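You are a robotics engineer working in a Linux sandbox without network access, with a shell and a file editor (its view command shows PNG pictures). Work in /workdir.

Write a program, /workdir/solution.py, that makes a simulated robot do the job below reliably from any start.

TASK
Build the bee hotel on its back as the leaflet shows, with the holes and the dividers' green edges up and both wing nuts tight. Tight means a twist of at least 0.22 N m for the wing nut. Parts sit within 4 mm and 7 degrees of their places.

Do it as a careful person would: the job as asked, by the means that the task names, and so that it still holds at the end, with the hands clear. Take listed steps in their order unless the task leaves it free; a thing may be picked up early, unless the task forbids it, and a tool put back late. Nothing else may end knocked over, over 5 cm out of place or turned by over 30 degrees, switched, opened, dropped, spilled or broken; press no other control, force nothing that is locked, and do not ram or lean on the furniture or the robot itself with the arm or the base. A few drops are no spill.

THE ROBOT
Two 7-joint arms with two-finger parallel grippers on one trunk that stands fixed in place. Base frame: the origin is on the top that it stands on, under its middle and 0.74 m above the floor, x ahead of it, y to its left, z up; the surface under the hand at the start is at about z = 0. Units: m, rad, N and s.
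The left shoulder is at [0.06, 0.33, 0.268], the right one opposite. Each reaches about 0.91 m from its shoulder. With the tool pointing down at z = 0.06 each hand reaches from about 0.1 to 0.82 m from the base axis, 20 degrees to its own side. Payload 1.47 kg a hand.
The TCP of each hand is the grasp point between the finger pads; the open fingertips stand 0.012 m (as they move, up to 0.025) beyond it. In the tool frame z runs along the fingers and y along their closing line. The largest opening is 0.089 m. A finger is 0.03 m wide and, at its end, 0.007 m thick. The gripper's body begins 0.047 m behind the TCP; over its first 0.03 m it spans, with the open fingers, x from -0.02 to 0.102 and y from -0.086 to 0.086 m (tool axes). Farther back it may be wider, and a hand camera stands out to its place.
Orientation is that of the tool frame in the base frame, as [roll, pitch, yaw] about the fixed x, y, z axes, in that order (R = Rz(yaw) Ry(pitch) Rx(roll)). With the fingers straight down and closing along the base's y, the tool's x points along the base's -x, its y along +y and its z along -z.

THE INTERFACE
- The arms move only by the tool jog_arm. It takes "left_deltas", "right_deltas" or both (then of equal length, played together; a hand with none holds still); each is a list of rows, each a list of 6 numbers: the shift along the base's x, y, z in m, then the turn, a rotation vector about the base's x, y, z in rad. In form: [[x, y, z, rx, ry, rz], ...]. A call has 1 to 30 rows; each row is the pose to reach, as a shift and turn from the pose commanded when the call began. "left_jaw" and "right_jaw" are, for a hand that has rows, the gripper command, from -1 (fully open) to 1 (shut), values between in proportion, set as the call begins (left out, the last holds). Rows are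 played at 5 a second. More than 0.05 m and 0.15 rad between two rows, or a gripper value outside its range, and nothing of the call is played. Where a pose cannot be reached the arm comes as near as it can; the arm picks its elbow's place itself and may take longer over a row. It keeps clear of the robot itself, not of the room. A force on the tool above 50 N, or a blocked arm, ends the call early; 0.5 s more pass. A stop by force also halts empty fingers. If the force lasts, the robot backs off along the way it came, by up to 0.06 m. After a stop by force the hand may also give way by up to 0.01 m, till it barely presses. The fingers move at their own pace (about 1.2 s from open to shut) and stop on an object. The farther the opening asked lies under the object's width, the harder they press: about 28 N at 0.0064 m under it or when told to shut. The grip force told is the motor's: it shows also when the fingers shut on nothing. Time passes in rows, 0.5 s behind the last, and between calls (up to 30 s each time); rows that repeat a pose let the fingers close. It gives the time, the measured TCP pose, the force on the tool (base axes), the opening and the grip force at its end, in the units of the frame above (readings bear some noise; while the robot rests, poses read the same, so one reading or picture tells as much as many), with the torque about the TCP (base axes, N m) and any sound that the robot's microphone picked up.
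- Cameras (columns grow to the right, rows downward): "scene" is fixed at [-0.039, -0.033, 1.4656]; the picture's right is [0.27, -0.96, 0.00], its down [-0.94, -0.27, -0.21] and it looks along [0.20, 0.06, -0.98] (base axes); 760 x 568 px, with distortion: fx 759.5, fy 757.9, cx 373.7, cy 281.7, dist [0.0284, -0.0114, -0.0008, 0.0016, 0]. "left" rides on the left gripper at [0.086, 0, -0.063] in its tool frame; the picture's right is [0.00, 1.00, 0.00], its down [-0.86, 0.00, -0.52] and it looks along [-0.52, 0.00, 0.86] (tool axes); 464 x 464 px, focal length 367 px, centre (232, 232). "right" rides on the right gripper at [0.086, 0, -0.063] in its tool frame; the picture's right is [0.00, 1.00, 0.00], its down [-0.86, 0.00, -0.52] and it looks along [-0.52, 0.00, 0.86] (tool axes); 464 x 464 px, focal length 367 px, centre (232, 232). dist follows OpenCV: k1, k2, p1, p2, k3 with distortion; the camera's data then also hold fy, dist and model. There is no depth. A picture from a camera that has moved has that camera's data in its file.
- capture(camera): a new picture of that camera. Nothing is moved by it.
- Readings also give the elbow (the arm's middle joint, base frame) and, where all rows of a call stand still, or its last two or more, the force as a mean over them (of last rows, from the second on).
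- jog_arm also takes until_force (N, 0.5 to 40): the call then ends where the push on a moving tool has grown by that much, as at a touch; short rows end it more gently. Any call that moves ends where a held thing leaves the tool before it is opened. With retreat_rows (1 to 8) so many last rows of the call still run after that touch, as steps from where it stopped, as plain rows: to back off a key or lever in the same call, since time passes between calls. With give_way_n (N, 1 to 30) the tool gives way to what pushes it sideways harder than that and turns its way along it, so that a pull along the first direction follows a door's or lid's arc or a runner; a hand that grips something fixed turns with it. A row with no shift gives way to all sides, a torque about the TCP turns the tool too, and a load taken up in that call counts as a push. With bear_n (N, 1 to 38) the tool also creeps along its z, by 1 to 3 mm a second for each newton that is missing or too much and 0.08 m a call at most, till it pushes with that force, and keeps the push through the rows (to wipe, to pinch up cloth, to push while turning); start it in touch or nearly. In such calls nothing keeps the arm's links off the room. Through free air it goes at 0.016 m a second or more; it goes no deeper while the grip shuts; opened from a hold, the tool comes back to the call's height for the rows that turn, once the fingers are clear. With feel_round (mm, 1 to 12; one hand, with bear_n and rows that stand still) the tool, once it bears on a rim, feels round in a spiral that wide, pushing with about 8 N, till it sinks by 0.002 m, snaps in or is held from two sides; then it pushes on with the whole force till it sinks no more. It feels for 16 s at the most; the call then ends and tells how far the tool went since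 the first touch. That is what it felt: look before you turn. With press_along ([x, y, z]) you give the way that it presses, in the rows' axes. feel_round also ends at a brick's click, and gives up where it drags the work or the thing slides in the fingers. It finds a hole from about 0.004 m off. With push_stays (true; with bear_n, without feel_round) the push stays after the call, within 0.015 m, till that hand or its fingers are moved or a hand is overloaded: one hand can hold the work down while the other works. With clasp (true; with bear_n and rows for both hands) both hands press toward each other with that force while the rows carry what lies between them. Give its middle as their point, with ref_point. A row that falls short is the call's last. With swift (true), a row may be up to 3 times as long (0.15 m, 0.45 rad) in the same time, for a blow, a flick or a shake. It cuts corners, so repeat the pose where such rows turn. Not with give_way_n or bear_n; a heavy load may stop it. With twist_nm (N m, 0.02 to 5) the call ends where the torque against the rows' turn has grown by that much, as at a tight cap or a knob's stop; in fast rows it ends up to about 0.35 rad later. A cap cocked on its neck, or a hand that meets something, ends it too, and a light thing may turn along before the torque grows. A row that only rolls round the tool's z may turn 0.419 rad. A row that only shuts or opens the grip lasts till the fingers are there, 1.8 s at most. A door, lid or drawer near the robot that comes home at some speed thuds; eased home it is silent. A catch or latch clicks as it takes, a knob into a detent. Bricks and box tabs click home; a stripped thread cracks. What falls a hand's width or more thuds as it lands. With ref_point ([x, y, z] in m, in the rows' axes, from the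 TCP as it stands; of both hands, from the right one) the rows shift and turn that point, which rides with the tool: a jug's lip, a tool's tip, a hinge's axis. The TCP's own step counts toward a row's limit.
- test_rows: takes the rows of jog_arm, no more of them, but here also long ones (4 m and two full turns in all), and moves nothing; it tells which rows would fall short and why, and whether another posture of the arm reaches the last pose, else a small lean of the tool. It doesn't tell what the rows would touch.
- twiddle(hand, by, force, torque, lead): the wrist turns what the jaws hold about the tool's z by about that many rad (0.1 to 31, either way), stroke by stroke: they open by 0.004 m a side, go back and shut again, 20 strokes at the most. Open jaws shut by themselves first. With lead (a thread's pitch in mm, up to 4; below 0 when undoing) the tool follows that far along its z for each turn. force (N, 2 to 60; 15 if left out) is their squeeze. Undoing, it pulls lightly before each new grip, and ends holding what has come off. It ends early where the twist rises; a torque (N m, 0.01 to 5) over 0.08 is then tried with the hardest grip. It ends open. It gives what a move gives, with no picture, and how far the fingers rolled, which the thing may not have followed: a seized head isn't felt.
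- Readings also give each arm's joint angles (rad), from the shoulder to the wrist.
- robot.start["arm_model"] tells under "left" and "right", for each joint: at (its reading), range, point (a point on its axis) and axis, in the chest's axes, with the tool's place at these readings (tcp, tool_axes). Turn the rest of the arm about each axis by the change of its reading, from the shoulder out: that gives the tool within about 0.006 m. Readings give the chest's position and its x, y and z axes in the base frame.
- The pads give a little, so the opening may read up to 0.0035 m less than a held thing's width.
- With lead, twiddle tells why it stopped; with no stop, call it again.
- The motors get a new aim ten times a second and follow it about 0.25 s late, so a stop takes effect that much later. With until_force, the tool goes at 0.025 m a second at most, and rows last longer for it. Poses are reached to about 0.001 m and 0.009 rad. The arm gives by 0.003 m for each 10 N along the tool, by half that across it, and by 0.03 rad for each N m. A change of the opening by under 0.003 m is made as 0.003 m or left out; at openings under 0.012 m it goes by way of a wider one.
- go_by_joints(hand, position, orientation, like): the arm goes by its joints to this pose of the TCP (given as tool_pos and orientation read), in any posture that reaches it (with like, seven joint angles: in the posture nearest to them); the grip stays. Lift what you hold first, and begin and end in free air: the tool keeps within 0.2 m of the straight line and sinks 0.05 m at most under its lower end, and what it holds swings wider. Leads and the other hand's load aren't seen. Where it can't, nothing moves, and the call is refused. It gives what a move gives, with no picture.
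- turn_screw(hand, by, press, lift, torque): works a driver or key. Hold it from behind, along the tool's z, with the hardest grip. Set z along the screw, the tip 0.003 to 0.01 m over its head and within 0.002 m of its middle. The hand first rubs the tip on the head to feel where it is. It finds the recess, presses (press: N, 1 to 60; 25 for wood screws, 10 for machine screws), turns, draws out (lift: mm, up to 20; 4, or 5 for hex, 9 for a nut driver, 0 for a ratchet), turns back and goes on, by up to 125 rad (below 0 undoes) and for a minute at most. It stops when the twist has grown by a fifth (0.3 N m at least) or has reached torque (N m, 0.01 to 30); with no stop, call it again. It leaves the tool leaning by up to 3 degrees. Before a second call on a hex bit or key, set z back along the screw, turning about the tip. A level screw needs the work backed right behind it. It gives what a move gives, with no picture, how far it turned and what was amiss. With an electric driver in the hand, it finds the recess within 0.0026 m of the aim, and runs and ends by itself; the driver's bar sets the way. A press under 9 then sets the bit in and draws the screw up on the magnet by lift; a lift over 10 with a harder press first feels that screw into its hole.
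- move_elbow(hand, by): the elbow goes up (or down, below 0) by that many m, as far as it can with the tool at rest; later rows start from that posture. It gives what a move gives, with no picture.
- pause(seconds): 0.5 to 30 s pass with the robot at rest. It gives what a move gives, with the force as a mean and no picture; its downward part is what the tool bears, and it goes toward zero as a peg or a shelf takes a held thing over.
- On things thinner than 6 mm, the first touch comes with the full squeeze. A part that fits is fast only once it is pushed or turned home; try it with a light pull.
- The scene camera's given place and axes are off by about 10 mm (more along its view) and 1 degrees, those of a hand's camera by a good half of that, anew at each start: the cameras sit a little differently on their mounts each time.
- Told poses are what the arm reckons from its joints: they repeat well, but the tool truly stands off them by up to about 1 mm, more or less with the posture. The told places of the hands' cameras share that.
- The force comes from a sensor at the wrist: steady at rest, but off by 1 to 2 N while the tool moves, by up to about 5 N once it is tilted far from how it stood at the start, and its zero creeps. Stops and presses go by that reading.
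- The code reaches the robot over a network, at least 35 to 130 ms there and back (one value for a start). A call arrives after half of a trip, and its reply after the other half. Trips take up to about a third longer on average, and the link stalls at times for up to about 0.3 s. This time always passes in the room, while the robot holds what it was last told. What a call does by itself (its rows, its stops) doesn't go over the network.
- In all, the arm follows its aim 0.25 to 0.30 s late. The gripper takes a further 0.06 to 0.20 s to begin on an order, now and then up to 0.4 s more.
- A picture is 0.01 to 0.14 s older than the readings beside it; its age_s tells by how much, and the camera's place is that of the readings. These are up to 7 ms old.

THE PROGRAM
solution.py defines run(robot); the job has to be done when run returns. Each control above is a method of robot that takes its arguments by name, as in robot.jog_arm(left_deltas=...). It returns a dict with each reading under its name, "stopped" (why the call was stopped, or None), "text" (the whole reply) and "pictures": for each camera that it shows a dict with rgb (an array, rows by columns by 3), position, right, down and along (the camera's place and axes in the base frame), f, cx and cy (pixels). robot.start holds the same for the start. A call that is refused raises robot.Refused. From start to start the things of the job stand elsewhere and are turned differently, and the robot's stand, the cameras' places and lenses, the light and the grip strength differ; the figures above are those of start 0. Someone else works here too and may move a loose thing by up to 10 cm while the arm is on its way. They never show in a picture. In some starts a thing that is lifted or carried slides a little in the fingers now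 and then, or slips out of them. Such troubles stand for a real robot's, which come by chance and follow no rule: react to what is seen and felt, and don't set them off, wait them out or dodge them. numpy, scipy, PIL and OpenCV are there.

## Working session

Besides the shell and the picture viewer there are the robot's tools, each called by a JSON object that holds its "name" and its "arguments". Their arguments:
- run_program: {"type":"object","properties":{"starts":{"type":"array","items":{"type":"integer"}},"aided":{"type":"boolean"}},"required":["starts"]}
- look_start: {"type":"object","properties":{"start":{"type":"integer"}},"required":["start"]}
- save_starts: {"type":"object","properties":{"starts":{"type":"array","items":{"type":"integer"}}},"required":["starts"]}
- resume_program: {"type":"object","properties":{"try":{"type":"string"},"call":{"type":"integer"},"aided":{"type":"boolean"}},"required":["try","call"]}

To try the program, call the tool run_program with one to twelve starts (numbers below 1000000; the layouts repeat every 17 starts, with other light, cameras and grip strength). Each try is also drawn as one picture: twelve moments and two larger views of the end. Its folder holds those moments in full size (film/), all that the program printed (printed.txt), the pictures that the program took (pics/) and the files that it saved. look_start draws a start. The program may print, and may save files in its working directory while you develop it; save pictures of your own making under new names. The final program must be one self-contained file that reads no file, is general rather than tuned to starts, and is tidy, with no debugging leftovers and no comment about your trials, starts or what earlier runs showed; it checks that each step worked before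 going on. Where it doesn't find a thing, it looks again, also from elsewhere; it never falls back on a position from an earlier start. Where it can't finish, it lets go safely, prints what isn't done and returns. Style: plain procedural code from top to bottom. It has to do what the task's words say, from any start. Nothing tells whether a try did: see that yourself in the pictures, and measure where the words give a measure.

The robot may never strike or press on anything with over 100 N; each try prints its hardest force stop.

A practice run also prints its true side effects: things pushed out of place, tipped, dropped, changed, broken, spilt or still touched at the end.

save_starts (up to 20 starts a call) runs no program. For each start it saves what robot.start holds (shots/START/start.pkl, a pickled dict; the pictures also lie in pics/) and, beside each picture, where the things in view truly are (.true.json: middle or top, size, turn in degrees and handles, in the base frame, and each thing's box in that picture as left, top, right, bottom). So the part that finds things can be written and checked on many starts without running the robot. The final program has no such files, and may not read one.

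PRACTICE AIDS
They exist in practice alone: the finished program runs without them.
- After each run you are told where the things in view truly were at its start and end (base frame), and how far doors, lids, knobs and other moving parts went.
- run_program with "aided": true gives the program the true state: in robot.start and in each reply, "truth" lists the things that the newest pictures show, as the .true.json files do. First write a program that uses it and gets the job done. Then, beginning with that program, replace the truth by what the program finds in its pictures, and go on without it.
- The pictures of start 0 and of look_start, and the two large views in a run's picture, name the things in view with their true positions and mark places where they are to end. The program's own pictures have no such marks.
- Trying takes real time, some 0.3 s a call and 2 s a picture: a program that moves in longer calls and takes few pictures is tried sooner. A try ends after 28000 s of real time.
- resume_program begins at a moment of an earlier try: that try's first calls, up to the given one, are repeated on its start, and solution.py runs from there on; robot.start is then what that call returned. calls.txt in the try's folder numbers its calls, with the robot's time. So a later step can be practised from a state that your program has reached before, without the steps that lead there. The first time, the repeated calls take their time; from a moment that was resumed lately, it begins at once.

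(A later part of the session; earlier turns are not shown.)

View /workdir/tmp/a.png

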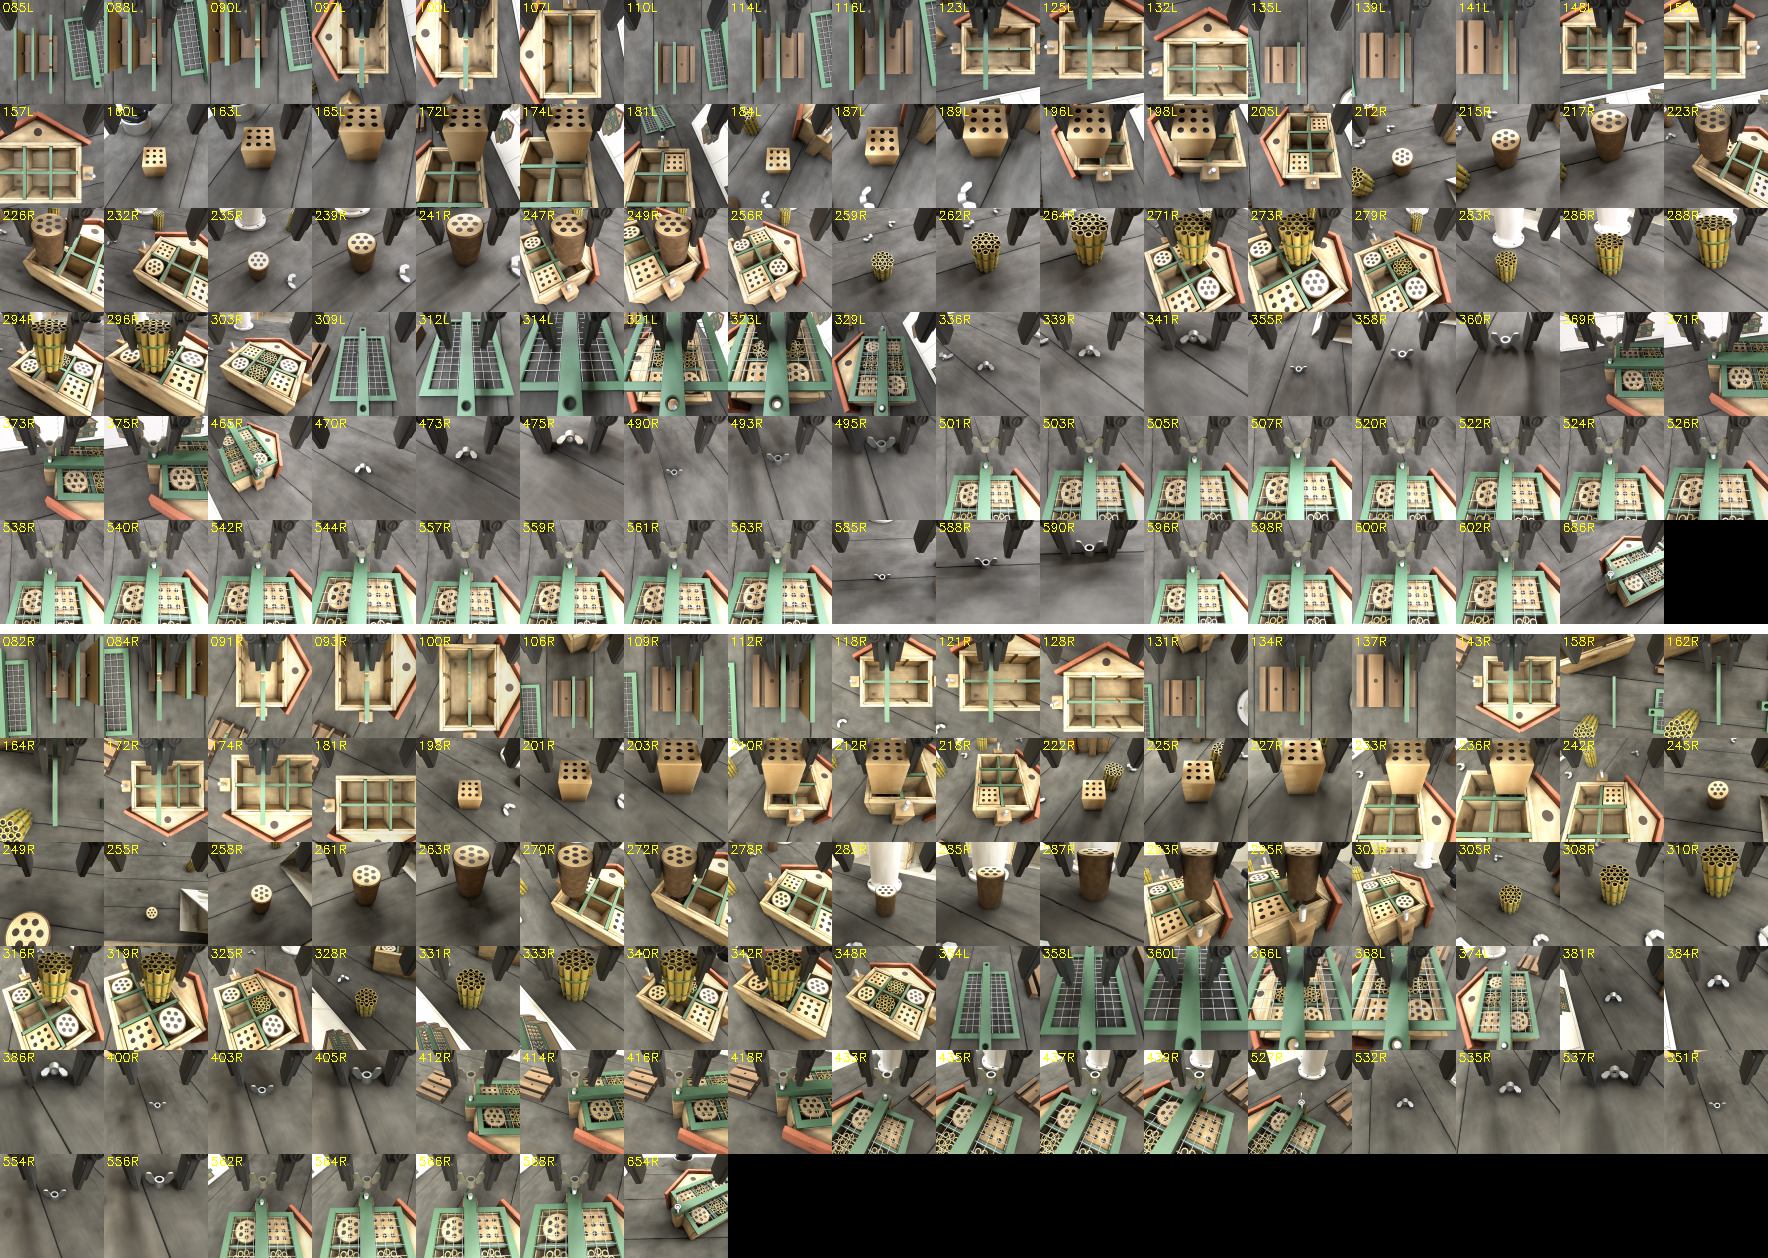

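```bash
cd /workdir && sed -n 520,1060p solution.py
```

```text
    state['mount'][hand] = CAMERA
    fingers = fingers_shape(views[0]['width'])
    bare = [dict(view, tool=np.eye(4), width=None) for view in views]
    first = []
    for view in views:
        pose = search_pose(view, EMPTY_CASE, case, {0: (0.039, 0.003), 1: (0.039, 0.003), 2: (0.035, 0.005), 5: (0.09, 0.03)})
        pose, share = fit_pose(view, EMPTY_CASE, pose, range(6), spans=(4, 3, 2, 2))
        if share > 0.7:
            first.append(pick_edges(edge_profiles(view, EMPTY_CASE, pose, 2, ()), 2))
    if len(first) < 3:
        raise Trouble('the case is not seen well enough to check the %s camera' % hand)
    for softness, finger_span in ((20, 0), (6, 0), (2, 0), (2, 6), (2, 3), (1.5, 2)):
        on_case = first if softness > 2 else [pick_edges(edge_profiles(p['view'], EMPTY_CASE, case, 2, ()), 2) for p in first]
        on_fingers = [edge_profiles(view, fingers, np.eye(4), finger_span, ()) for view in bare if finger_span]
        on_fingers = [pick_edges(p, finger_span) for p in on_fingers if p is not None]
        slack = softness / max(finger_span, softness)

        def misses(change):
            mount = nudged(state['mount'][hand], range(6), change[:6])
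            pose = nudged(case, (0, 1, 5), change[6:])
            return np.concatenate([edge_misses(p, pose, p['view']['tool'] @ mount) for p in on_case]
                                  + [edge_misses(p, np.eye(4), mount) * slack for p in on_fingers])

        weights = np.concatenate([p['weight'] for p in on_case] + [4 * p['weight'] for p in on_fingers])
        change = robust_step(misses, weights, [0.01] * 3 + [0.02] * 3 + [0.02, 0.02, 0.1], softness)
        state['mount'][hand] = nudged(state['mount'][hand], range(6), change[:6])
        case = nudged(case, (0, 1, 5), change[6:])
    if np.median([fit_pose(view, EMPTY_CASE, case, (0, 1, 5))[1] for view in views]) < 0.7:
        raise Trouble('the pictures of the %s camera do not agree with each other' % hand)
    return case


# ---------------------------------------------------------------- finding things

def table_colour(view):
    """The colour of the bare table, which is darker than all that stands on it."""
    grid = np.stack(np.meshgrid(np.arange(0.05, 0.7, 0.008), np.arange(-0.58, 0.58, 0.008), [0.0]), -1).reshape(-1, 3)
    grid = grid[in_sight(view, grid)]
    if len(grid) < 50:
        return np.median(view['image'], (0, 1)) + 1
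    colours = sample(view['image'], project(view, grid)[None])[0]
    order = np.argsort(colours.sum(1))
    return np.median(colours[order[len(order) // 10:len(order) * 4 // 10]], 0) + 1


def channel(view, name):
    """A picture of how red, green, light, papery, metallic or like wood each pixel is."""
    if 'balanced' not in view:
        table = table_colour(view)
        cast = state['cast'].get(view['hand'], table / table.mean())
        view['balanced'] = (view['image'] / cast / table.mean()).astype(np.float32)
    red, green, blue = cv2.split(view['balanced'])
    light = (red + green + blue) / 3
    redness, yellowness = (red - green) / (red + green + 0.3), (green - blue) / (green + blue + 0.3)
    colourless = np.clip((0.16 - np.hypot(redness, yellowness)) / 0.07, 0, 1)
    if name == 'red':
        return np.clip((redness - 0.5 * yellowness - 0.07) / 0.08, 0, 1)
    if name == 'green':
        return np.clip((-redness - 0.03) / 0.06, 0, 1)
    if name == 'paper':
        return np.clip((light - 1.7) / 0.4, 0, 1) * colourless
    if name == 'metal':
        return np.clip((light - 1.25) / 0.6, 0, 1) * colourless
    if name == 'wood':
        return np.clip(np.maximum((redness + yellowness - 0.06) / 0.07, (light - 1.6) / 0.5), 0, 1)
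    return light / 2


def edge_view(view, name, pose):
    """The picture in which this kind's edges show best. For dividers it is green against all else; the soft, dim
    edges of a fallen insert need more contrast and a coarser grain."""
    if name in DIVIDERS:
        cast = state['cast'][view['hand']]
        balanced = np.minimum(view['image'] / cast, 255 / cast.max())
        return dict(view, image=np.repeat(balanced[..., 1:2] - balanced[..., :1], 3, 2).astype(np.float32))
    if name in FALLEN_INSERTS:
        image = np.dstack([100 * np.log(channel(view, 'light') + 0.1), 40 * channel(view, 'wood')])
        size = int(len(image) * min(1, norm((camera_of(view) - pose)[:3, 3]) / 0.4))
        scale = size / len(image)
        return dict(view, image=cv2.resize(image, (size, size), interpolation=cv2.INTER_AREA),
                    focal=view['focal'] * scale, centre=(view['centre'] + 0.5) * scale - 0.5)
    return view


def templates(kind):
    """The kind's pattern at each turn: (yaw, mask, values with a mean of zero and a length of one)."""
    if 'templates' not in kind:
        kind['templates'] = []
        half = int(max(norm(p) for p in kind['pattern'][0][0]) / kind['pixel']) + 1
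        size = 2 * half + 1
        for yaw in np.arange(kind['turns']) * kind['period'] / kind['turns']:
            fine = np.zeros((4 * size, 4 * size, 2), np.float32)
            for outline, value in kind['pattern']:
                corners = np.array(outline) @ flat(0, 0, yaw)[:2, :2].T / kind['pixel']
                cv2.fillPoly(fine, [np.rint(((corners + half) * 4 + 1.5) * 16).astype(np.int32)], (1, value), shift=4)
            cover, values = cv2.split(cv2.resize(fine, (size, size), interpolation=cv2.INTER_AREA))
            mask = (cover > 0.9).astype(np.float32)
            values = cv2.GaussianBlur(values, (0, 0), 0.7) / (cv2.GaussianBlur(cover, (0, 0), 0.7) + 1e-6)
            values = (values - np.average(values, weights=mask)) * mask
            kind['templates'].append((yaw, mask, values / np.linalg.norm(values)))
    return kind['templates']


def matches(view, name, near, reach, foot):
    """Poses at which the picture looks like this kind of thing from above, as (score, pose), the best first."""
    kind = KINDS[name]
    level, pixel = foot + kind['level'], kind['pixel'] * MM
    blur = max(0.3, 0.4 * pixel * view['focal'] / (camera_of(view)[2, 3] - level))
    picture = cv2.GaussianBlur(channel(view, kind['channel']), (0, 0), blur)
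    margin = len(templates(kind)[0][1]) * pixel / 2
    centre, extent = ((0.38, 0), (0.42, 0.68)) if near is None else (near[:2], reach + margin)
    spots = on_level(view, np.argwhere(picture[::2, ::2] > 0.7)[:, ::-1] * 2, level)[:, :2]
    spots = spots[np.all(np.abs(spots - centre) < extent, 1)]
    if len(spots) < 6:
        return []
    xs, ys = (np.arange(low - margin, high + margin, pixel) for low, high in zip(spots.min(0), spots.max(0)))
    grid = np.stack(np.meshgrid(xs, ys, [level]), -1)[:, :, 0]
    coarse = grid[::4, ::4]
    seen = in_sight(view, coarse.reshape(-1, 3)).reshape(coarse.shape[:2]).astype(np.float32)
    plan = (sample(picture, project(view, grid)) * cv2.resize(seen, grid.shape[1::-1])).astype(np.float32)

    def correlate(a, b):
        return cv2.filter2D(a, -1, b, borderType=cv2.BORDER_CONSTANT)

    best, yaws = np.full(plan.shape, -1.0), np.zeros(plan.shape)
    for yaw, mask, values in templates(kind):
        if yaw == 0 or len(kind['pattern'][0][0]) == 4:
            spread = correlate(plan * plan, mask) - correlate(plan, mask) ** 2 / mask.sum()
            spread = np.sqrt(np.maximum(spread, 0) + mask.sum() * 0.07 ** 2)
        score = correlate(plan, values) / spread
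        yaws[score > best] = yaw
        best = np.maximum(best, score)
    if near is not None:
        best[np.linalg.norm(grid[..., :2] - centre, axis=2) > reach] = -1
    found = []
    while best.max() > kind['least'][0] and len(found) < 14:
        at = np.unravel_index(best.argmax(), best.shape)
        found.append((float(best[at]), flat(*grid[at][:2], yaws[at], foot)))
        best[np.linalg.norm(grid - grid[at], axis=2) < 0.028] = -1
    return found


def things(*names):
    return [thing for thing in state['things'] if thing['kind'] in names]


def at_hand(*names):
    return [thing for thing in things(*names) if thing.get('blocked', 0) < 3]


def bulk_of(some):
    return [solid for thing in some for solid in placed(KINDS[thing['kind']]['bulk'], thing['pose'])]


def forget(thing):
    state['things'] = [other for other in state['things'] if other is not thing]


def doubt(thing):
    """Strike a thing off the list, and let the search pass over what looks like it at that spot."""
    forget(thing)
    state['doubts'].append(thing['pose'][:2, 3])


def locate(view, name, pose, reach, step, blockers=()):
    """The pose near this one, slid and turned on its base, that fits the picture best, and the share of edges that fit."""
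    view, shape = edge_view(view, name, pose), KINDS[name]['shape']
    pose = search_pose(view, shape, pose, {0: (reach, step), 1: (reach, step), 5: (0.075, 0.015)}, blockers)
    return fit_pose(view, shape, pose, (0, 1, 5), blockers)


def locate_propped(view, name, start, level_result, blockers):
    """A flat divider at the rack or the guard may lie on it, wholly or with one side, and has to show its green edge.
    Returns the best pose and its share of edges, with some credit for that edge and more for lying level."""
    camera, half = camera_of(view)[:3, 3], PLATES[name.replace('flat ', '')][0]
    results = [(level_result[0], level_result[1] + 0.15)]
    for height, about_x, about_y in ((18, 0, 0), (12, 0, 12 / half), (12, 0, -12 / half), (10, 0.3, 0), (10, -0.3, 0)):
        guess = shifted(start, (camera - start[:3, 3]) * height * MM / camera[2]) @ rigid(turn=(about_x, about_y, 0))
        for turn in (0, PI):
            pose, _ = locate(view, name, guess @ flat(0, 0, turn), 0.01, 2 * MM, blockers)
            pose, share = fit_pose(view, KINDS[name]['shape'], pose, range(6), blockers, (8, 6, 4, 3, 2, 2))
            results.append((pose, share + 0.08))
    green = channel(view, 'green')
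    for pose, share in sorted(results, key=lambda result: -result[1]):
        strip = apply(pose, lattice(np.linspace(-half, half, 30), [31], [6]))
        greens = np.sum((sample(green, project(view, strip)[None])[0] > 0.5) & in_sight(view, strip))
        if greens > 8 and apply(pose, KINDS[name]['hull'])[:, 2].min() > -5 * MM:
            return pose, share
    return start, 0


def may_be(view, name, pose, screens):
    """A likeness doesn't count off the table, behind something else or, for bare wood, with the rack behind it."""
    level = 0.025 if name in FLAT_DIVIDERS else KINDS[name]['level'] - 3 * MM
    camera, top = camera_of(view)[:3, 3], apply(pose, [(0, 0, level)])
    if name in FALLEN_INSERTS and hidden(camera, on_level(view, project(view, top), 0), state['rack'])[0]:
        return False
    return pose[0, 3] > -0.03 and not hidden(camera, top, screens)[0]


def recognise(view, name, near=None, reach=0.13, foot=None):
    """Things of this kind in the picture, as (share of edges, kind, pose): by their pattern and then by their edges."""
    kind, found = KINDS[name], []
    larger = {'case', 'leaflet', 'guard', 'long divider'} - {name} if foot is None and name != 'case' else ()
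    screens = POSTS + bulk_of(things(*larger))
    if name in NUTS + FALLEN_INSERTS + FLAT_DIVIDERS:
        screens += state['rack'] + bulk_of(things('short divider', *INSERTS, *(FALLEN_INSERTS if name in NUTS else ())))
    for _, start in matches(view, name, near, reach, kind['foot'] if foot is None else foot):
        if not may_be(view, name, start, screens):
            continue
        if name in DIVIDERS and foot is None and state['rack'] and clearance([start], np.zeros((1, 3)), state['rack']) > 0:
            start = at_height(start, 0)
        step, count = kind['pixel'] * MM / 2, int(kind['period'] / kind['turns'] / 0.3)
        turns = (0, PI) if name in FLAT_DIVIDERS else 0.15 * np.arange(-count, count + 1)
        pose, share = max((locate(view, name, start @ flat(0, 0, turn), 8 * step, step, screens) for turn in turns),
                          key=lambda result: result[1])
        props = state['rack'] + bulk_of(things('guard'))
        if name in FLAT_DIVIDERS and props and clearance([pose], kind['hull'], props) < 0:
            pose, share = locate_propped(view, name, start, (pose, share), screens)
        if share > kind['least'][1] and all(norm((pose - other)[:2, 3]) > 0.02 for _, _, other in found):
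            found.append((share, name, pose))
    return found


def nearest_turn(pose, like, period):
    """The same place, turned by whole periods to be nearest to a known pose."""
    turn = yaw_of(inverse(pose) @ like)
    return pose @ flat(0, 0, turn - wrap(turn, period))


def note(view, names, near=None, reach=0.13):
    """Enter what the picture shows in the list of loose things. Returns the things that were seen."""
    seen = []
    found = [match for name in names for match in recognise(view, name, near, reach)]
    found.sort(key=lambda match: -match[0] - 0.04 * (match[1] == 'lying nut') - (match[1] in INSERTS))
    for _, name, pose in found:
        if near is None and any(norm(pose[:2, 3] - spot) < 0.02 for spot in state['doubts']):
            continue
        same = [thing for thing in things(*next((family for family in FAMILIES if name in family), [name]))
                if name in ('case', 'guard', 'long divider') or norm((thing['pose'] - pose)[:2, 3]) < 0.025]
        if not same:
            same = [{'kind': name, 'pose': pose}]
            state['things'] += same
        if not any(thing is same[0] for thing in seen):
            same[0].update(kind=name, pose=nearest_turn(pose, same[0]['pose'], KINDS[name]['period']))
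            seen.append(same[0])
    return seen


def note_leaflet(views):
    """The leaflet leans away from the robot; take the lower edge above which most paper is seen."""
    sheet = np.array([(x, 0.587 * s, 0.81 * s) for x in np.linspace(-0.2, 0.2, 21) for s in np.linspace(0.02, 0.3, 10)])
    beside = np.array([(x, 0.587 * s, 0.81 * s) for x in (-0.24, -0.23, 0.23, 0.24) for s in np.linspace(0.02, 0.3, 20)])
    papers = [channel(view, 'paper') for view in views]

    def paper_at(points):
        values = [sample(paper, project(view, points)[None])[0][in_sight(view, points)] for view, paper in zip(views, papers)]
        return np.concatenate(values + [[0]]).mean()

    poses = [pose for view in views for _, pose in matches(view, 'leaflet', np.array([0.55, 0]), 0.35, 0)
             if abs(wrap(yaw_of(pose) + PI / 2)) < 0.6]
    scores = [paper_at(apply(pose, sheet)) - paper_at(apply(pose, beside)) for pose in poses]
    if poses and max(scores) > 0.2:
        state['things'] = [thing for thing in state['things'] if thing['kind'] != 'leaflet']
        state['things'].append({'kind': 'leaflet', 'pose': poses[int(np.argmax(scores))]})


# ---------------------------------------------------------------- moving

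def call(name, **arguments):
    try:
        reply = getattr(state['robot'], name)(**arguments)
    except state['robot'].Refused as refusal:
        raise Refusal(str(refusal))
    if 'left_tool_pos' in reply:
        state['reading'] = reply
    return reply


def measured(hand):
    pose = rigid(state['reading'][hand + '_tool_pos'])
    pose[:3, :3] = Rotation.from_euler('xyz', state['reading'][hand + '_orientation']).as_matrix()
    return pose


def opening(hand):
    return state['reading'][hand + '_width']


def force(hand):
    return np.array(state['reading'][hand + '_contact_force'])


def jaw_for(width):
    return float(np.clip(1 - 2 * width / FULL_OPENING, -1, 1))


def rows_for(hand, poses):
    """Absolute poses as rows: shifts and turns from the commanded pose."""
    start = state['aim'][hand]
    rows, before = [], np.zeros(3)
    for pose in poses:
        turn = turn_of(pose @ inverse(start))
        if norm(turn) > 1e-6:
            other = turn * (1 - 2 * PI / norm(turn))
            turn = min((turn, other), key=lambda t: norm(t - before))
        before = turn
        rows.append([float(v) for v in np.r_[pose[:3, 3] - start[:3, 3], turn]])
    return rows


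def play(hand, poses, width=None, **options):
    """Run through the poses. Returns why the arm stopped, or None where it got to the end."""
    while poses:
        turns = np.cumsum([norm(turn_of(b @ inverse(a)))
                           for a, b in zip([state['aim'][hand]] + poses[:29], poses[:30])])
        count = max(1, int(np.sum(turns < 3.2)))
        part, poses = poses[:count], poses[count:]
        arguments = dict(options, **{hand + '_deltas': rows_for(hand, part)})
        if width is not None:
            arguments[hand + '_jaw'] = jaw_for(width)
        stopped = call('jog_arm', **arguments)['stopped']
        miss = inverse(part[-1]) @ measured(hand)
        if not stopped and (norm(miss[:3, 3]) > 0.012 or norm(turn_of(miss)) > 0.06):
            stopped = 'fell short'
        if stopped or 'bear_n' in options or 'give_way_n' in options:
            state['aim'][hand] = measured(hand)
        else:
            state['aim'][hand] = part[-1]
        if stopped:
            return stopped
    return None


def line(start, end, step=0.04, turn_step=0.13):
    shift, turn = end[:3, 3] - start[:3, 3], turn_of(end @ inverse(start))
    count = int(max(1, np.ceil(norm(shift) / step), np.ceil(norm(turn) / turn_step)))
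    poses = []
    for share in np.arange(1, count + 1) / count:
        pose = rigid(turn=turn * share) @ start
        pose[:3, 3] = start[:3, 3] + shift * share
        poses.append(pose)
    return poses


def move(hand, end, step=0.03, rest=1, **options):
    return play(hand, line(state['aim'][hand], end, step) + [end] * rest, **options)


def set_opening(hand, width):
    """Open or shut the fingers where they are, and wait till they have stopped."""
    for _ in range(3):
        before = opening(hand)
        play(hand, [state['aim'][hand]], width=width)
        if abs(opening(hand) - before) < 0.5 * MM or abs(opening(hand) - width) < 1 * MM:
            break
    return opening(hand)


def wrist_roll(hand, pose):
    """How far the last joint stands from its middle at this pose, roughly."""
    return wrap(lean_and_heading(pose)[1] - azimuth(hand, apply(pose, (0, 0, -0.247))))


def swing(hand, start, end, roll):
    """Poses from start to end that pass outside the arm's column and don't wind the wrist up."""
    (lean0, heading0), (lean1, heading1) = lean_and_heading(start), lean_and_heading(end)
    wrists = [apply(pose, (0, 0, -0.247)) for pose in (start, end)]
    wanted = wrist_roll(hand, end) - roll + azimuth(hand, wrists[1]) - azimuth(hand, wrists[0])
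    turn = wanted + wrap(heading1 - heading0 - wanted)
    nearest = min(0.3, radius(hand, start[:3, 3]), radius(hand, end[:3, 3]))
    count = int(max(1, np.ceil(norm(end[:3, 3] - start[:3, 3]) / 0.04),
                    np.ceil(np.hypot(turn, norm(lean1 - lean0)) / 0.13)))
    poses = [start]
    for share in np.arange(1, count + 1) / count:
        position = start[:3, 3] * (1 - share) + end[:3, 3] * share
        centre = SHOULDER[hand][:2]
        position[:2] = centre + (position[:2] - centre) * max(1, nearest / radius(hand, position))
        pose = rigid(position, lean0 * (1 - share) + lean1 * share) @ tool_pose((0, 0, 0), heading0 + turn * share)
        poses += line(poses[-1], pose, 0.048, 0.145)
    return poses[1:]


def present_roll(hand):
    joint = SIDE[hand] * state['reading'][hand + '_joint angles'][6]
    return joint + wrap(wrist_roll(hand, state['aim'][hand]) - joint)


def in_reach(hand, poses):
    """Ask the robot whether the arm can follow these poses from where it stands."""
    picked = sorted(set(np.linspace(0, len(poses) - 1, min(len(poses), 28)).round().astype(int)))
    rows = rows_for(hand, poses)
    try:
        reply = call('test_rows', **{hand + '_deltas': [rows[i] for i in picked]})
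    except Refusal:
        return False
    return 'fall short' not in reply['text']


def by_joints(hand, pose):
    """Go to a pose high in free air, in an easy posture."""
    like = [-SIDE[hand] * azimuth(hand, pose[:3, 3]), -0.2, 0, 1.9, 0, 1.4, SIDE[hand] * wrist_roll(hand, pose)]
    angles = Rotation.from_matrix(pose[:3, :3]).as_euler('xyz')
    try:
        stopped = call('go_by_joints', hand=hand, position=[float(v) for v in pose[:3, 3]],
                       orientation=[float(v) for v in angles], like=[float(v) for v in like])['stopped']
    except Refusal:
        return False
    state['aim'][hand] = measured(hand) if stopped else pose
    return not stopped


# ---------------------------------------------------------------- keeping clear

def lattice(xs, ys, zs):
    return np.stack(np.meshgrid(xs, ys, zs), -1).reshape(-1, 3) * MM


def hand_points(width):
    """Points on the outside of the hand, in the tool's frame."""
    half, tip = width / 2 / MM, fingertip(width) / MM
    parts = [lattice(np.linspace(20, 102, 8), np.linspace(-28, 28, 5), [-47]), lattice([102], [-28, 0, 28], [-65, -85, -105]),
             lattice([-20, 20], np.linspace(-50, 50, 7), [-47]), lattice([-40, 40], [-55, 0, 55], [-77, -110, -150])]
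    for s in (1, -1):
        parts += [lattice(np.linspace(-15.5, 15.5, 4), [s * half, s * (half + 8)], [tip, tip - 11]),
                  lattice(np.linspace(-17.5, 17.5, 4), s * (half + np.array([10, 20])), [tip - 22]),
                  lattice(np.linspace(-17.5, 17.5, 4), [s * (half + 36)], np.linspace(tip - 34, -75, 5)),
                  lattice(np.linspace(-17.5, 17.5, 5), [s * (1.2 * half + 33)], [-47, -60, -75])]
    parts += [np.array([(x, y, z) for x, y in ring(r, 10)]) * MM for r, z in ((48, -190), (70, -240), (70, -290))]
    return np.vstack(parts)


def held_points(hand):
    held = state['held']
    return apply(held['grip'], KINDS[held['kind']]['hull']) if held and held['hand'] == hand else np.zeros((0, 3))


def obstacles(*left_out):
    return POSTS + state['rack'] + bulk_of([t for t in state['things'] if not any(t is other for other in left_out)])


def clearance(poses, points, solids):
    """The least room between the solids and points that ride through these poses."""
    cloud = np.vstack([apply(pose, points) for pose in poses])
    return min(float((cloud @ planes[:, :3].T + planes[:, 3]).max(1).min()) for planes in solids)


def backed_off(pose, distance):
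    """Back along the fingers, or straight up where the hand lies nearly level."""
    return shifted(pose, -pose[:3, 2] * distance if pose[2, 2] < -0.8 else (0, 0, distance))


def within_reach(hand, pose):
    """The pose, moved clear of the trunk and of both arms' shoulders and near enough to keep the elbow bent."""
    height = apply(pose, (0, 0, -0.247))[2] - SHOULDER[hand][2]
    for centre, least, most in ((SHOULDER[OTHER[hand]], 0.27, np.inf), (np.zeros(3), 0.17, np.inf),
                                (SHOULDER[hand], 0.27, 0.065 + np.sqrt(0.63 ** 2 - height ** 2))):
        wrist = (apply(pose, (0, 0, -0.247)) - centre) * (1, 1, 0)
        pose = shifted(pose, wrist * (np.clip(norm(wrist), least, most) / norm(wrist) - 1))
    return pose


def ways_to(hand, goal, lowest):
    """Poses that lead to the goal: straight, then higher and higher, then with the hand turning at a free spot."""
    start, roll = state['aim'][hand], present_roll(hand)
    for height in [z for z in (0, 0.2, 0.27, 0.33) if z >= lowest]:
        first, last = [within_reach(hand, backed_off(pose, height - pose[2, 3])) if pose[2, 3] < height else pose
                       for pose in (start, goal)]
        yield [first] + swing(hand, first, last, roll) + [goal]
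    rolls = np.clip([roll, wrist_roll(hand, last)], -2.8, 2.8)
    for x, y in ((0.36, 0.1), (0.4, 0.3), (0.34, -0.1)):
        spot = (x, y * SIDE[hand], 0.33)
        before, after = [tool_pose(spot, azimuth(hand, spot) + turn) for turn in rolls]
        yield ([first] + swing(hand, first, before, roll) + swing(hand, before, after, rolls[0])
               + swing(hand, after, last, rolls[1]) + [goal])


def route(hand, goal, lowest=0):
    """A way to the goal on which the hand and its load touch nothing, or None."""
    start, solids = state['aim'][hand], obstacles()
    points = np.vstack([hand_points(opening(hand)), held_points(hand)])
    at_ends = min(clearance([start], points, solids), clearance([goal], points, solids))
    best, best_room = None, min(0.012, at_ends) - 2 * MM
    for way in ways_to(hand, goal, lowest):
        poses = [start]
        for pose in way:
            if not np.allclose(pose, poses[-1], atol=1e-6):
                poses += line(poses[-1], pose, 0.049, 0.148)
        room = clearance([start] + [pose for a, b in zip(poses, poses[1:]) for pose in line(a, b, 0.02)], points, solids)
        if room > best_room:
            best, best_room = poses[1:] + [goal], room + 2 * MM
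        if room >= min(0.03, at_ends) - 2 * MM:
            break
    return best


def wrist_bend(hand, pose):
    """The angle between the fingers and the forearm, roughly. A nearly straight wrist may flip over."""
    fingers, wrist = pose[:3, 2], apply(pose, (0, 0, -0.247)) - SHOULDER[hand]
    outward = np.cross(fingers, np.cross(wrist * (1, 1, 0), fingers))
    reach = wrist - 0.076 * outward / max(norm(outward), 1e-9)
    span = np.clip(norm(reach), 0.15, 0.64)
    at_wrist = np.arccos((span ** 2 + 0.351 ** 2 - 0.298 ** 2) / (2 * span * 0.351))
    slope = np.arctan2(reach[2], norm(reach[:2])) - at_wrist - 0.22
    forearm = np.r_[reach[:2] / norm(reach[:2]) * np.cos(slope), np.sin(slope)]
    return np.arccos(forearm @ fingers) * np.sign(forearm @ outward)


def awkwardness(hand, pose):
    """A rough measure of how hard this pose is for the arm."""
    wrist, roll = apply(pose, (0, 0, -0.247)), abs(wrist_roll(hand, pose))
    own, other = radius(hand, wrist), radius(OTHER[hand], wrist)
    return (25 * max(0, 0.235 - own) + 50 * max(0, 0.19 - min(own, other)) + 12 * max(0, own - 0.6)
            + 30 * max(0, own - 0.66) + 0.1 * roll ** 2 + 2 * max(0, roll - 2.3)
            + 7 * max(0, 0.42 - wrist_bend(hand, pose)))


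def parking(hand):
    return tool_pose((0.25, 0.70 * SIDE[hand], 0.33), 1.1 * SIDE[hand])


def park(hand):
    """Take the arm out of the other's way, beside the table."""
    spot = parking(hand)
    if norm((state['aim'][hand] - spot)[:3, 3]) > 0.03:
        rise(hand)
        poses = route(hand, spot)
        if not (poses and in_reach(hand, poses) and not play(hand, poses)) and not by_joints(hand, spot):
            raise Trouble('the %s arm cannot get out of the way' % hand)


def rise(hand):
    if state['aim'][hand][2, 3] < 0.25:
        move(hand, within_reach(hand, backed_off(state['aim'][hand], 0.27 - state['aim'][hand][2, 3])), rest=0)


def straighten(hand):
    """Bring the arm into an easy posture high over its own side of the table."""
    ready = tool_pose((0.34, 0.25 * SIDE[hand], 0.36), 0)
    if norm((state['aim'][hand] - ready)[:3, 3]) > 0.01:
        rise(hand)
```

```bash
cd /workdir && sed -n 1060,1500p solution.py
```

```text
        rise(hand)
        if state['aim'][hand][0, 3] > 0.38 and radius(hand, state['aim'][hand][:3, 3]) > 0.38:
            move(hand, shifted(state['aim'][hand], (0.36 - state['aim'][hand][0, 3], 0, 0.04)), rest=0)
        by_joints(hand, ready)


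def twisted(hand):
    """Whether the arm has worked itself into a bad posture; with a load it has to be very bad."""
    joints = state['reading'][hand + '_joint angles']
    if state['held'] or joints[1] < -1.3:
        return joints[1] < -1.3
    return abs(joints[0]) > 2.2 or max(abs(joints[2]), abs(joints[4])) > 1.7 or joints[5] < 0


def go_to_best(options):
    """Options are (cost, hand, poses, anything). Goes to the first pose of the cheapest one whose poses can all be
    reached, and returns that option; None where there is none."""
    options = sorted(options, key=lambda option: option[0])
    for second_round in (False, True):
        for option in options[:28 if second_round else 14]:
            _, hand, stations, _ = option
            park(OTHER[hand])
            if second_round and abs(state['reading'][OTHER[hand] + '_joint angles'][2]) > 0.3:
                by_joints(OTHER[hand], parking(OTHER[hand]))
            if second_round or twisted(hand):
                straighten(hand)
            poses = route(hand, stations[0], 0.27 if second_round else 0)
            onward = [pose for a, b in zip(stations, stations[1:]) for pose in line(a, b)]
            if poses and in_reach(hand, poses + onward):
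                stopped = play(hand, poses)
                if not stopped:
                    return option
                check_hold()
    return None


def check_hold():
    held = state['held']
    if held and opening(held['hand']) < held['width'] - 4 * MM:
        state.update({'held': None, 'last seen': measured(held['hand'])[:3, 3]})
        raise Trouble('the %s has slipped out of the fingers' % held['kind'])


# ---------------------------------------------------------------- looking

def look(hand):
    reply = call('capture', camera=hand)
    view = make_view(reply['pictures'][hand], hand, measured(hand), opening(hand))
    return view


def facing(point, distance, heading, tilt):
    """The tool pose from which the camera looks at a point."""
    pose = tool_pose((0, 0, 0), heading, tilt)
    return shifted(pose, np.asarray(point) - apply(pose @ CAMERA, (0, 0, distance)))


def views_from(hand, poses):
    """Pictures from those of the poses that can be reached."""
    park(OTHER[hand])
    for pose in poses:
        way = route(hand, pose)
        if way and in_reach(hand, way) and not play(hand, way, width=FULL_OPENING):
            yield look(hand)


def survey_poses(hand, places):
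    return [tool_pose((x, y * SIDE[hand], z), heading * SIDE[hand], tilt) for x, y, z, heading, tilt in places]


FIRST_LOOKS = [(0.36, 0.42, 0.38, 0.2, 0.15), (0.46, 0.36, 0.38, 0, 0.45), (0.45, 0.08, 0.38, -0.2, 0.45),
               (0.34, 0.12, 0.38, -0.3, 0.1)]
MORE_LOOKS = [(0.2, 0.02, 0.33, -1.4, 0.35), (0.3, 0.2, 0.3, -0.9, 0.2), (0.26, 0.5, 0.33, 0.9, 0.2),
              (0.45, 0.5, 0.35, 1.2, 0.4), (0.55, 0.36, 0.38, 0, 0.6), (0.42, 0.2, 0.35, 1.3, 0.3),
              (0.36, -0.05, 0.36, -2.2, 0.3)]


def note_all(views, names):
    for group in (['case'], ['guard', 'long divider'], ('short divider',) + INSERTS, FALLEN_INSERTS,
                  FLAT_DIVIDERS, NUTS):
        for view in views:
            note(view, [name for name in group if name in names])


def check_camera(hand, guess):
    """Look at the case from all sides to find the camera's true place. Returns the case's pose."""
    middle = apply(guess, (0, 0.016, 0.073))
    poses = [facing(middle, distance, azimuth(hand, middle) + turn, tilt) for distance, turn, tilt in
             ((0.27, -2, 0), (0.26, -0.7, 0.5), (0.27, 0, 0), (0.38, 0.7, 0.1), (0.27, 2, 0))]
    return calibrate_camera(list(views_from(hand, poses[::-SIDE[hand]])), guess)


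def take_stock():
    """Look over the table with both hands, check each camera on the case, and list what is there."""
    for hand in sorted(HANDS, key=lambda hand: -abs(measured(hand)[1, 3])):
        if not by_joints(hand, parking(hand)):
            park(hand)
    unchecked = list(HANDS)
    for places in (FIRST_LOOKS, MORE_LOOKS, FIRST_LOOKS + MORE_LOOKS):
        views = []
        for hand in ('right', 'left'):
            own = list(views_from(hand, survey_poses(hand, places)))
            if hand not in state['cast']:
                state['cast'][hand] = np.median([colour / colour.mean() for colour in map(table_colour, own)], 0)
            views += own
        note_leaflet(views)
        found = [match for view in views for match in matches(view, 'case', None, 0, 0)]
        try:
            if not found:
                raise Trouble('the case is nowhere to be seen')
            state['things'] = things('leaflet') + [{'kind': 'case', 'pose': max(found, key=lambda match: match[0])[1]}]
            while unchecked:
                things('case')[0]['pose'] = check_camera(unchecked[0], things('case')[0]['pose'])
                unchecked.pop(0)
            break
        except Trouble as trouble:
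            reason = trouble
    else:
        raise reason
    note_leaflet(views)
    note_all(views, ('guard', 'lying nut') + DIVIDERS + INSERTS)
    state['rack'] = [placed([box(-48, 48, -20, 20, -6, 18)], thing['pose'])[0] for thing in things(*DIVIDERS)]


def search_for(names, wanted):
    """Look for things of these kinds: where one was seen last till enough are known, and elsewhere till one is."""
    near, rounds = state['last seen'], []
    first = min(HANDS, key=lambda hand: abs(state['aim'][hand][1, 3] if near is None else near[1] - SHOULDER[hand][1]))
    if near is not None:
        spot = (near[0], near[1], 0.04)
        rounds = [(wanted, first, [facing(spot, 0.36, azimuth(first, spot) + turn, tilt)
                                   for turn, tilt in ((0, 0.3), (1.5, 0.1), (-1.5, 0.1))])]
    for places in (FIRST_LOOKS, MORE_LOOKS):
        rounds += [(1, hand, survey_poses(hand, places)) for hand in (first, OTHER[first])]
    for enough, hand, poses in rounds:
        for pose in poses:
            if len(things(*names)) < enough:
                note_all(list(views_from(hand, [pose])), names + (INSERTS if names[0] in INSERTS else ()))
    state['last seen'] = None
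    if not things(*names):
        doubts, state['doubts'] = state['doubts'], []
        raise (Trouble if doubts else Lost)('no %s is to be seen' % names[0])


# ---------------------------------------------------------------- picking up

def grip_at(point, heading, tilt, width):
    """The tool pose that has the middle of the fingertips at this point once they are shut to this width."""
    return tool_pose(np.array(point) * MM, heading, tilt) @ rigid((0, 0, -fingertip(width)))


def grips_for(name):
    """The width of the part between the fingers, the opening to come with, and (cost, tool pose in its frame)."""
    if name in DIVIDERS:
        ways = ((0, 0.55, 22, 52), (0.5, 0.7, 19, 53), (1.5, 0, 28, 47), (2.5, -0.3, 28, 47))
        return 6 * MM, 20 * MM, [
            (cost, grip_at(((-offset if name == 'short divider' else 8) * np.cos(heading), 0, z), heading, tilt, 6 * MM))
            for heading in (0, PI) for cost, tilt, offset, z in ways]
    if name in FLAT_DIVIDERS:
        ways = ((0, 30), (1, 44), (4, 6), (4, 18))
        return 66 * MM, 82 * MM, [(cost, grip_at((s * x, 0, 0.8), heading, 0, 66 * MM))
                                  for heading in (0, PI) for s in (1, -1) for cost, x in ways]
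    if name == 'guard':
        return 20 * MM, 38 * MM, [(0, grip_at((25 * np.cos(heading), 0, 7.5), heading, 0, 20 * MM)) for heading in (0, PI)]
    if name in INSERTS + UPTURNED_INSERTS:
        headings = np.arange(0, 2 * PI - 0.01, PI / 2 if 'block' in name else PI / 6)
        tilts = (0, -0.2, -0.35, -0.5, 0.2, 0.35) if name in INSERTS else (0, -0.2, -0.35, 0.2)
        return 47 * MM, 62 * MM, [(cost + 2 * abs(tilt), grip_at((0, 0, z), heading, tilt, 47 * MM))
                                  for heading in headings for tilt in tilts for cost, z in ((0, 40), (2, 47))]
    if name in LYING_INSERTS:
        return 47 * MM, 62 * MM, [(cost + 2 * heading, grip_at((0, 0, 8 + 15 * abs(tilt)), heading, tilt, 47 * MM))
                                  for heading in (0, PI) for cost, tilt in ((0, -0.15), (0.3, -0.3), (0.3, 0), (2, 0.2))]
    if name in ('standing nut', 'upturned nut'):
        offset = 0 if name == 'standing nut' else 10
        return 38 * MM, 52 * MM, [(0, grip_at((0, s * offset, 2), s * PI / 2, 0, 38 * MM)) for s in (1, -1)]
    ways = ((0, 0, -10), (0.4, -0.15, -6), (0.8, -0.3, -3), (1.5, -0.45, 1), (0.6, 0.15, -10), (1.5, 0.3, -10), (3, 0.5, -10))
    if name != 'lying nut':
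        ways = ((0, -0.15, -4), (0.5, -0.3, 2), (1.5, 0, -10), (3, 0.3, -13), (4, 0.5, -13))
    from_behind = ((4, 0, -6), (4.5, 0.25, -6), (4.5, -0.25, -6))
    return 38 * MM, 52 * MM, [
        (cost + 4 * abs(skew), grip_at((0, y, 0.8 + 15 * abs(np.sin(tilt))), heading + skew, tilt, 38 * MM))
        for skew in (0, 0.17, -0.17) for heading, some in ((-PI / 2, ways), (PI / 2, from_behind)) for cost, tilt, y in some]


def screened(thing, pose):
    """Whether the hand's camera at this pose has the thing's top edge-on or behind something else."""
    top, camera = apply(thing['pose'], [(0, 0, KINDS[thing['kind']]['level'])]), (pose @ CAMERA)[:3, 3]
    return camera[2] < top[0, 2] + 0.015 or hidden(camera, top, obstacles(thing))[0]


def crowding(room):
    return 0.15 * max(0, 12 * MM - room) / MM


def grasp_options(thing, place):
    """Each free grip for each hand, with a cost that also looks ahead to the thing's place in the case."""
    _, gap, grips = grips_for(thing['kind'])
    options, solids, points = [], obstacles(thing), hand_points(gap)
    home = case_pose() @ place
    goal = home[:3, 3]
    ahead = {hand: 0.4 * (abs(state['aim'][hand][1, 3]) > 0.65) + 10 * max(0, 0.28 - radius(hand, goal))
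             + awkwardness(hand, tool_pose(goal, azimuth(hand, goal))) for hand in HANDS}
    for cost, grip in grips:
        pose = thing['pose'] @ grip
        hover = backed_off(pose, 0.085)
        room = clearance(line(hover, pose, 0.012), points, solids)
        if thing['kind'] in DIVIDERS or room > 1 * MM:
            for weight, back in ((0.5, 0), (1, 0.032), (5, 0.085)):
                cost += weight * screened(thing, backed_off(pose, back))
            for hand in HANDS:
                failures = sum(hand == other and norm((tried - pose)[:3]) < 0.3 for other, tried in state['tried'])
                total = cost + crowding(room) + awkwardness(hand, pose) + ahead[hand] + 0.5 * failures
                if thing['kind'] in DIVIDERS:
                    total += min(awkwardness(hand, home @ flat(0, 0, turn) @ grip) for turn in (0, PI))
                options.append((total, hand, [hover, pose], grip))
    return options


def case_pose():
    return things('case')[0]['pose']


def descend(hand, end, steps, limit):
    """Go straight to the end pose till something is touched. steps: (till this far from the end, row length)."""
    start, poses = state['aim'][hand], []
    total = norm((end - start)[:3, 3])
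    for left, step in steps:
        if left < total:
            stop = shifted(end, (start - end)[:3, 3] * left / total)
            poses += line(poses[-1] if poses else start, stop, step)
    return play(hand, poses + [end], until_force=limit)


def find_holes(thing, view):
    """Turn a lying insert's pose so that its holes are toward x, going by the end that is in view."""
    side = apply(inverse(thing['pose']), camera_of(view)[:3, 3])[0]
    face = apply(thing['pose'], lattice([32.5 * np.sign(side)], np.arange(-14, 15), np.arange(12, 36)))
    if abs(side) > 0.065 and in_sight(view, face, obstacles(thing)).all():
        dark, light = np.percentile(sample(channel(view, 'light'), project(view, face)[None]), (8, 85))
        thing['holes found'] = True
        if (dark < 0.6 * light) != (side > 0):
            thing['pose'] = thing['pose'] @ flat(0, 0, PI)


def look_for(thing, view):
    """Follow a thing in a new picture. Returns how it has moved; where it isn't seen, it is struck off the list."""
    name, before = thing['kind'], thing['pose']
    names = INSERTS if name in INSERTS else next(names for names in ATTITUDES.values() if name in names)
    if not any(thing is seen for seen in note(view, names, before[:3, 3])):
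        thing['pose'], share = locate(view, name, before, 5 * MM, MM)
        if share < max(0.5, KINDS[name]['least'][1] - 0.2):
            doubt(thing)
            raise Trouble('the %s is not where it was' % name)
    if thing['kind'] in LYING_INSERTS and 'holes found' not in thing:
        find_holes(thing, view)
    return inverse(before) @ thing['pose']


def give_way(hand, rest):
    """A divider that leans in its slot pushes the shut fingers sideways: follow that push till it stands upright."""
    across = state['aim'][hand][:3, 1]
    for _ in range(9):
        push = (force(hand) - rest) @ across
        if abs(push) < 2.5:
            break
        move(hand, shifted(state['aim'][hand], np.sign(push) * 2.5 * MM * across), rest=2)


def pick_up(thing, place):
    """Grip the thing and lift it a little. Returns the hand that holds it."""
    name = thing['kind']
    width, gap, _ = grips_for(name)
    state['last seen'] = thing['pose'][:3, 3]
    for _ in range(4):
        option = go_to_best(grasp_options(thing, place))
        if option is None:
            thing['blocked'] = 3
            raise Trouble('the %s cannot be reached' % name)
        _, hand, _, grip = option
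        if opening(hand) < gap:
            set_opening(hand, FULL_OPENING)
        change = look_for(thing, look(hand))
        if thing['kind'] != name:
            raise Trouble('the %s does not stand as it did' % name)
        if norm(change[:3, 3]) < 0.012 and abs(yaw_of(change)) < 0.15:
            break
    else:
        raise Trouble('the %s does not keep its place' % name)
    state['tried'].append((hand, thing['pose'] @ grip))
    for distance in (0.032, 0):
        pose = backed_off(thing['pose'] @ grip, distance)
        if distance:
            move(hand, pose, step=0.015, width=gap, rest=2)
            set_opening(hand, gap)
        elif descend(hand, pose, [(0, 0.003)], 5):
            if name not in DIVIDERS or norm((state['aim'][hand] - pose)[:3, 3]) > 7 * MM:
                thing['blocked'] = thing.get('blocked', 0) + 1
                raise Trouble('the fingers met something on their way to the %s' % name)
            move(hand, backed_off(state['aim'][hand], MM))
            grip = inverse(thing['pose']) @ state['aim'][hand]
        if screened(thing, pose):
            continue
        now, share = locate(look(hand), name, thing['pose'], 3 * MM, 0.6 * MM, bulk_of(things('case')))
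        if share < 0.35:
            forget(thing)
            raise Trouble('the %s is not between the fingers' % name)
        if distance:
            thing['pose'] = now
    rest = force(hand)
    set_opening(hand, 0)
    if name in DIVIDERS:
        give_way(hand, rest)
    held_width = opening(hand)
    if not -4.5 * MM < held_width - width < 2.5 * MM:
        raise Trouble('the grip on the %s is not as it should be' % name)
    forget(thing)
    state['held'] = {'kind': name, 'grip': inverse(grip), 'width': held_width, 'hand': hand}
    lifted = shifted(state['aim'][hand], (0, 0, 0.03))
    play(hand, line(state['aim'][hand], lifted, 0.008) + line(lifted, backed_off(lifted, 0.05), 0.02))
    check_hold()
    return hand


def shape_in_hand(name, grip):
    """A held insert shows by its holes and its lower edge; where its top is seen edge-on, by the upper edge too."""
    if name not in INSERTS:
        return KINDS[name]['shape']
    edge_on = (inverse(grip) @ CAMERA)[2, 3] < 85 * MM
    outline = [(0.987 * x, 0.987 * y) for x, y in OUTLINES[name]]
    body = plain_shape(outline, (0.4, 64.6) if edge_on else (0.4,))
    return joined(KINDS[name]['shape'], dict(body, solids=[prism(np.multiply(outline, 0.97), 0, 64)]))


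def measure_grip(view):
    """Find how the held part now sits in the fingers: it can slide along the pads and pivot between them.
    The camera hardly sees a nut's depth, so that is left as it was."""
    held = state['held']
    name, pads = held['kind'], rigid((0, 0, fingertip(held['width']) - 7 * MM))
    start = view['tool'] @ pads
    shape = moved_shape(shape_in_hand(name, held['grip']), inverse(pads) @ held['grip'])
    slides = (0, 1, 5) if name == 'standing nut' else (0, 1, 2, 5)
    pose, share = start, 0
    for axes, reach, margin in ((slides, 0, 0), (slides, 22, 0.03), (slides + (4,), 0, 0.07), (slides + (4,), 12, 0.12)):
        if share + margin < 1:
            ranges = {axis: (reach * MM, MM) if axis < 3 else (0.4, 0.02) for axis in (0, 2, 4) if axis in axes}
            guess = search_pose(view, shape, start, ranges) if reach else start
            other, other_share = fit_pose(view, shape, guess, axes, spans=(6, 4, 3, 2, 2))
            if other_share > share + margin:
                pose, share = other, other_share
    pose = pose @ inverse(pads) @ held['grip']
    if share < 0.45:
        raise Trouble('the %s does not sit in the fingers as it should' % name)
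    held['grip'] = inverse(view['tool']) @ pose
    return pose


def check_divider_grip(view):
    """A held divider is seen edge-on, where a slide and a pivot look alike. Either shifts its near end in the
    picture; then it has to be gripped anew. Where glare hides that end, the touch on the way in has to tell."""
    held = state['held']
    name, start = held['kind'], view['tool'] @ held['grip']
    view, shape = edge_view(view, name, start), KINDS[name]['shape']
    side = np.sign(held['grip'][0, 0])
    along = shape['points'][:, 0] * side
    near = along > along.max() - 0.04
    end = dict(shape, points=shape['points'][near], tangents=shape['tangents'][near])
    pose, _ = fit_pose(view, end, start, (1, 5), spans=(4, 3))
    shifts = np.arange(-20, 20, 0.25)
    middle_line = apply(pose, lattice(side * (along.max() / MM + shifts), [0], [66]))
    green = np.maximum(sample(view['image'], project(view, middle_line)[None])[0, :, 0], 0)
    drop = green[:-6] - green[6:]
    if drop.max() < 6 or np.median(green[shifts < -8]) < 15:
        return start
    pose = pose @ rigid((side * shifts[3 + np.argmax(drop)] * MM, 0, 0))
    pose, share = fit_pose(view, end, pose, (0, 1, 5))
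    shift = (inverse(start) @ pose)[0, 3]
    if abs(shift) > (1.4 + 0.3 * len(state['mishaps'])) * MM or share < 0.45:
        raise Trouble('the %s has slid in the fingers' % name)
    held['grip'] = inverse(view['tool']) @ pose
    return pose


# ---------------------------------------------------------------- setting down and standing up

def let_go(hand):
    set_opening(hand, state['held']['width'] + 0.014)
    state['held'] = None
    start = state['aim'][hand]
    clear = backed_off(start, 0.03)
    play(hand, line(start, clear, 0.012))
    move(hand, backed_off(clear, 0.055), width=FULL_OPENING, rest=3)


def table_spots(hand):
    return [np.array([x, y * SIDE[hand], 0]) for x in np.arange(0.18, 0.57, 0.06) for y in np.arange(-0.14, 0.47, 0.06)]


def set_down(hand):
    """Stand the held part on a free spot of the table, the way up it was, and let go."""
    held, options, solids = state['held'], [], obstacles()
    points = np.vstack([hand_points(held['width'] + 0.03), held_points(hand)])
    heading = lean_and_heading(inverse(held['grip']))[1]
    for spot in table_spots(hand):
        for turn in (0, 0.8, -0.8, 1.6, -1.6):
            home = rigid(spot, (0, 0, azimuth(hand, spot) + turn - heading))
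            pose = home @ inverse(held['grip'])
            room = clearance([pose, shifted(pose, (0, 0, 0.03))], points, solids)
            if room > 5 * MM:
                cost = crowding(room - 0.015) + awkwardness(hand, pose) + 2 * norm((pose - state['aim'][hand])[:2, 3])
                options.append((cost, hand, [shifted(pose, (0, 0, 0.07)), pose], home))
    option = go_to_best(options)
    if option is None:
        raise Trouble('there is no free spot for the %s' % held['kind'])
    descend(hand, shifted(option[2][1], (0, 0, -8 * MM)), [(0.05, 0.005), (0, 0.002)], 4)
    check_hold()
    let_go(hand)
    state['things'].append({'kind': held['kind'], 'pose': option[3]})


def free_hands():
    """After a mishap: set down what is still held, and take the hands up and away."""
    try:
        check_hold()
        if state['held']:
            set_down(state['held']['hand'])
    except Trouble as trouble:
        print('Mishap:', trouble)
    if state['held']:
        hand = state['held']['hand']
        descend(hand, at_height(state['aim'][hand], 0.02), [(0, 0.003)], 4)
        let_go(hand)
    for hand in HANDS:
        if state['aim'][hand][2, 3] < 0.2:
            set_opening(hand, max(opening(hand), 0.006) + 0.014)
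            move(hand, backed_off(state['aim'][hand], 0.05), step=0.015)
            rise(hand)


def tipping_options(hand, tilt, points):
    """Free spots at which the hand can tilt this far and set the held points on the table.
    It points across the arm there, where the wrist has room to bend."""
```

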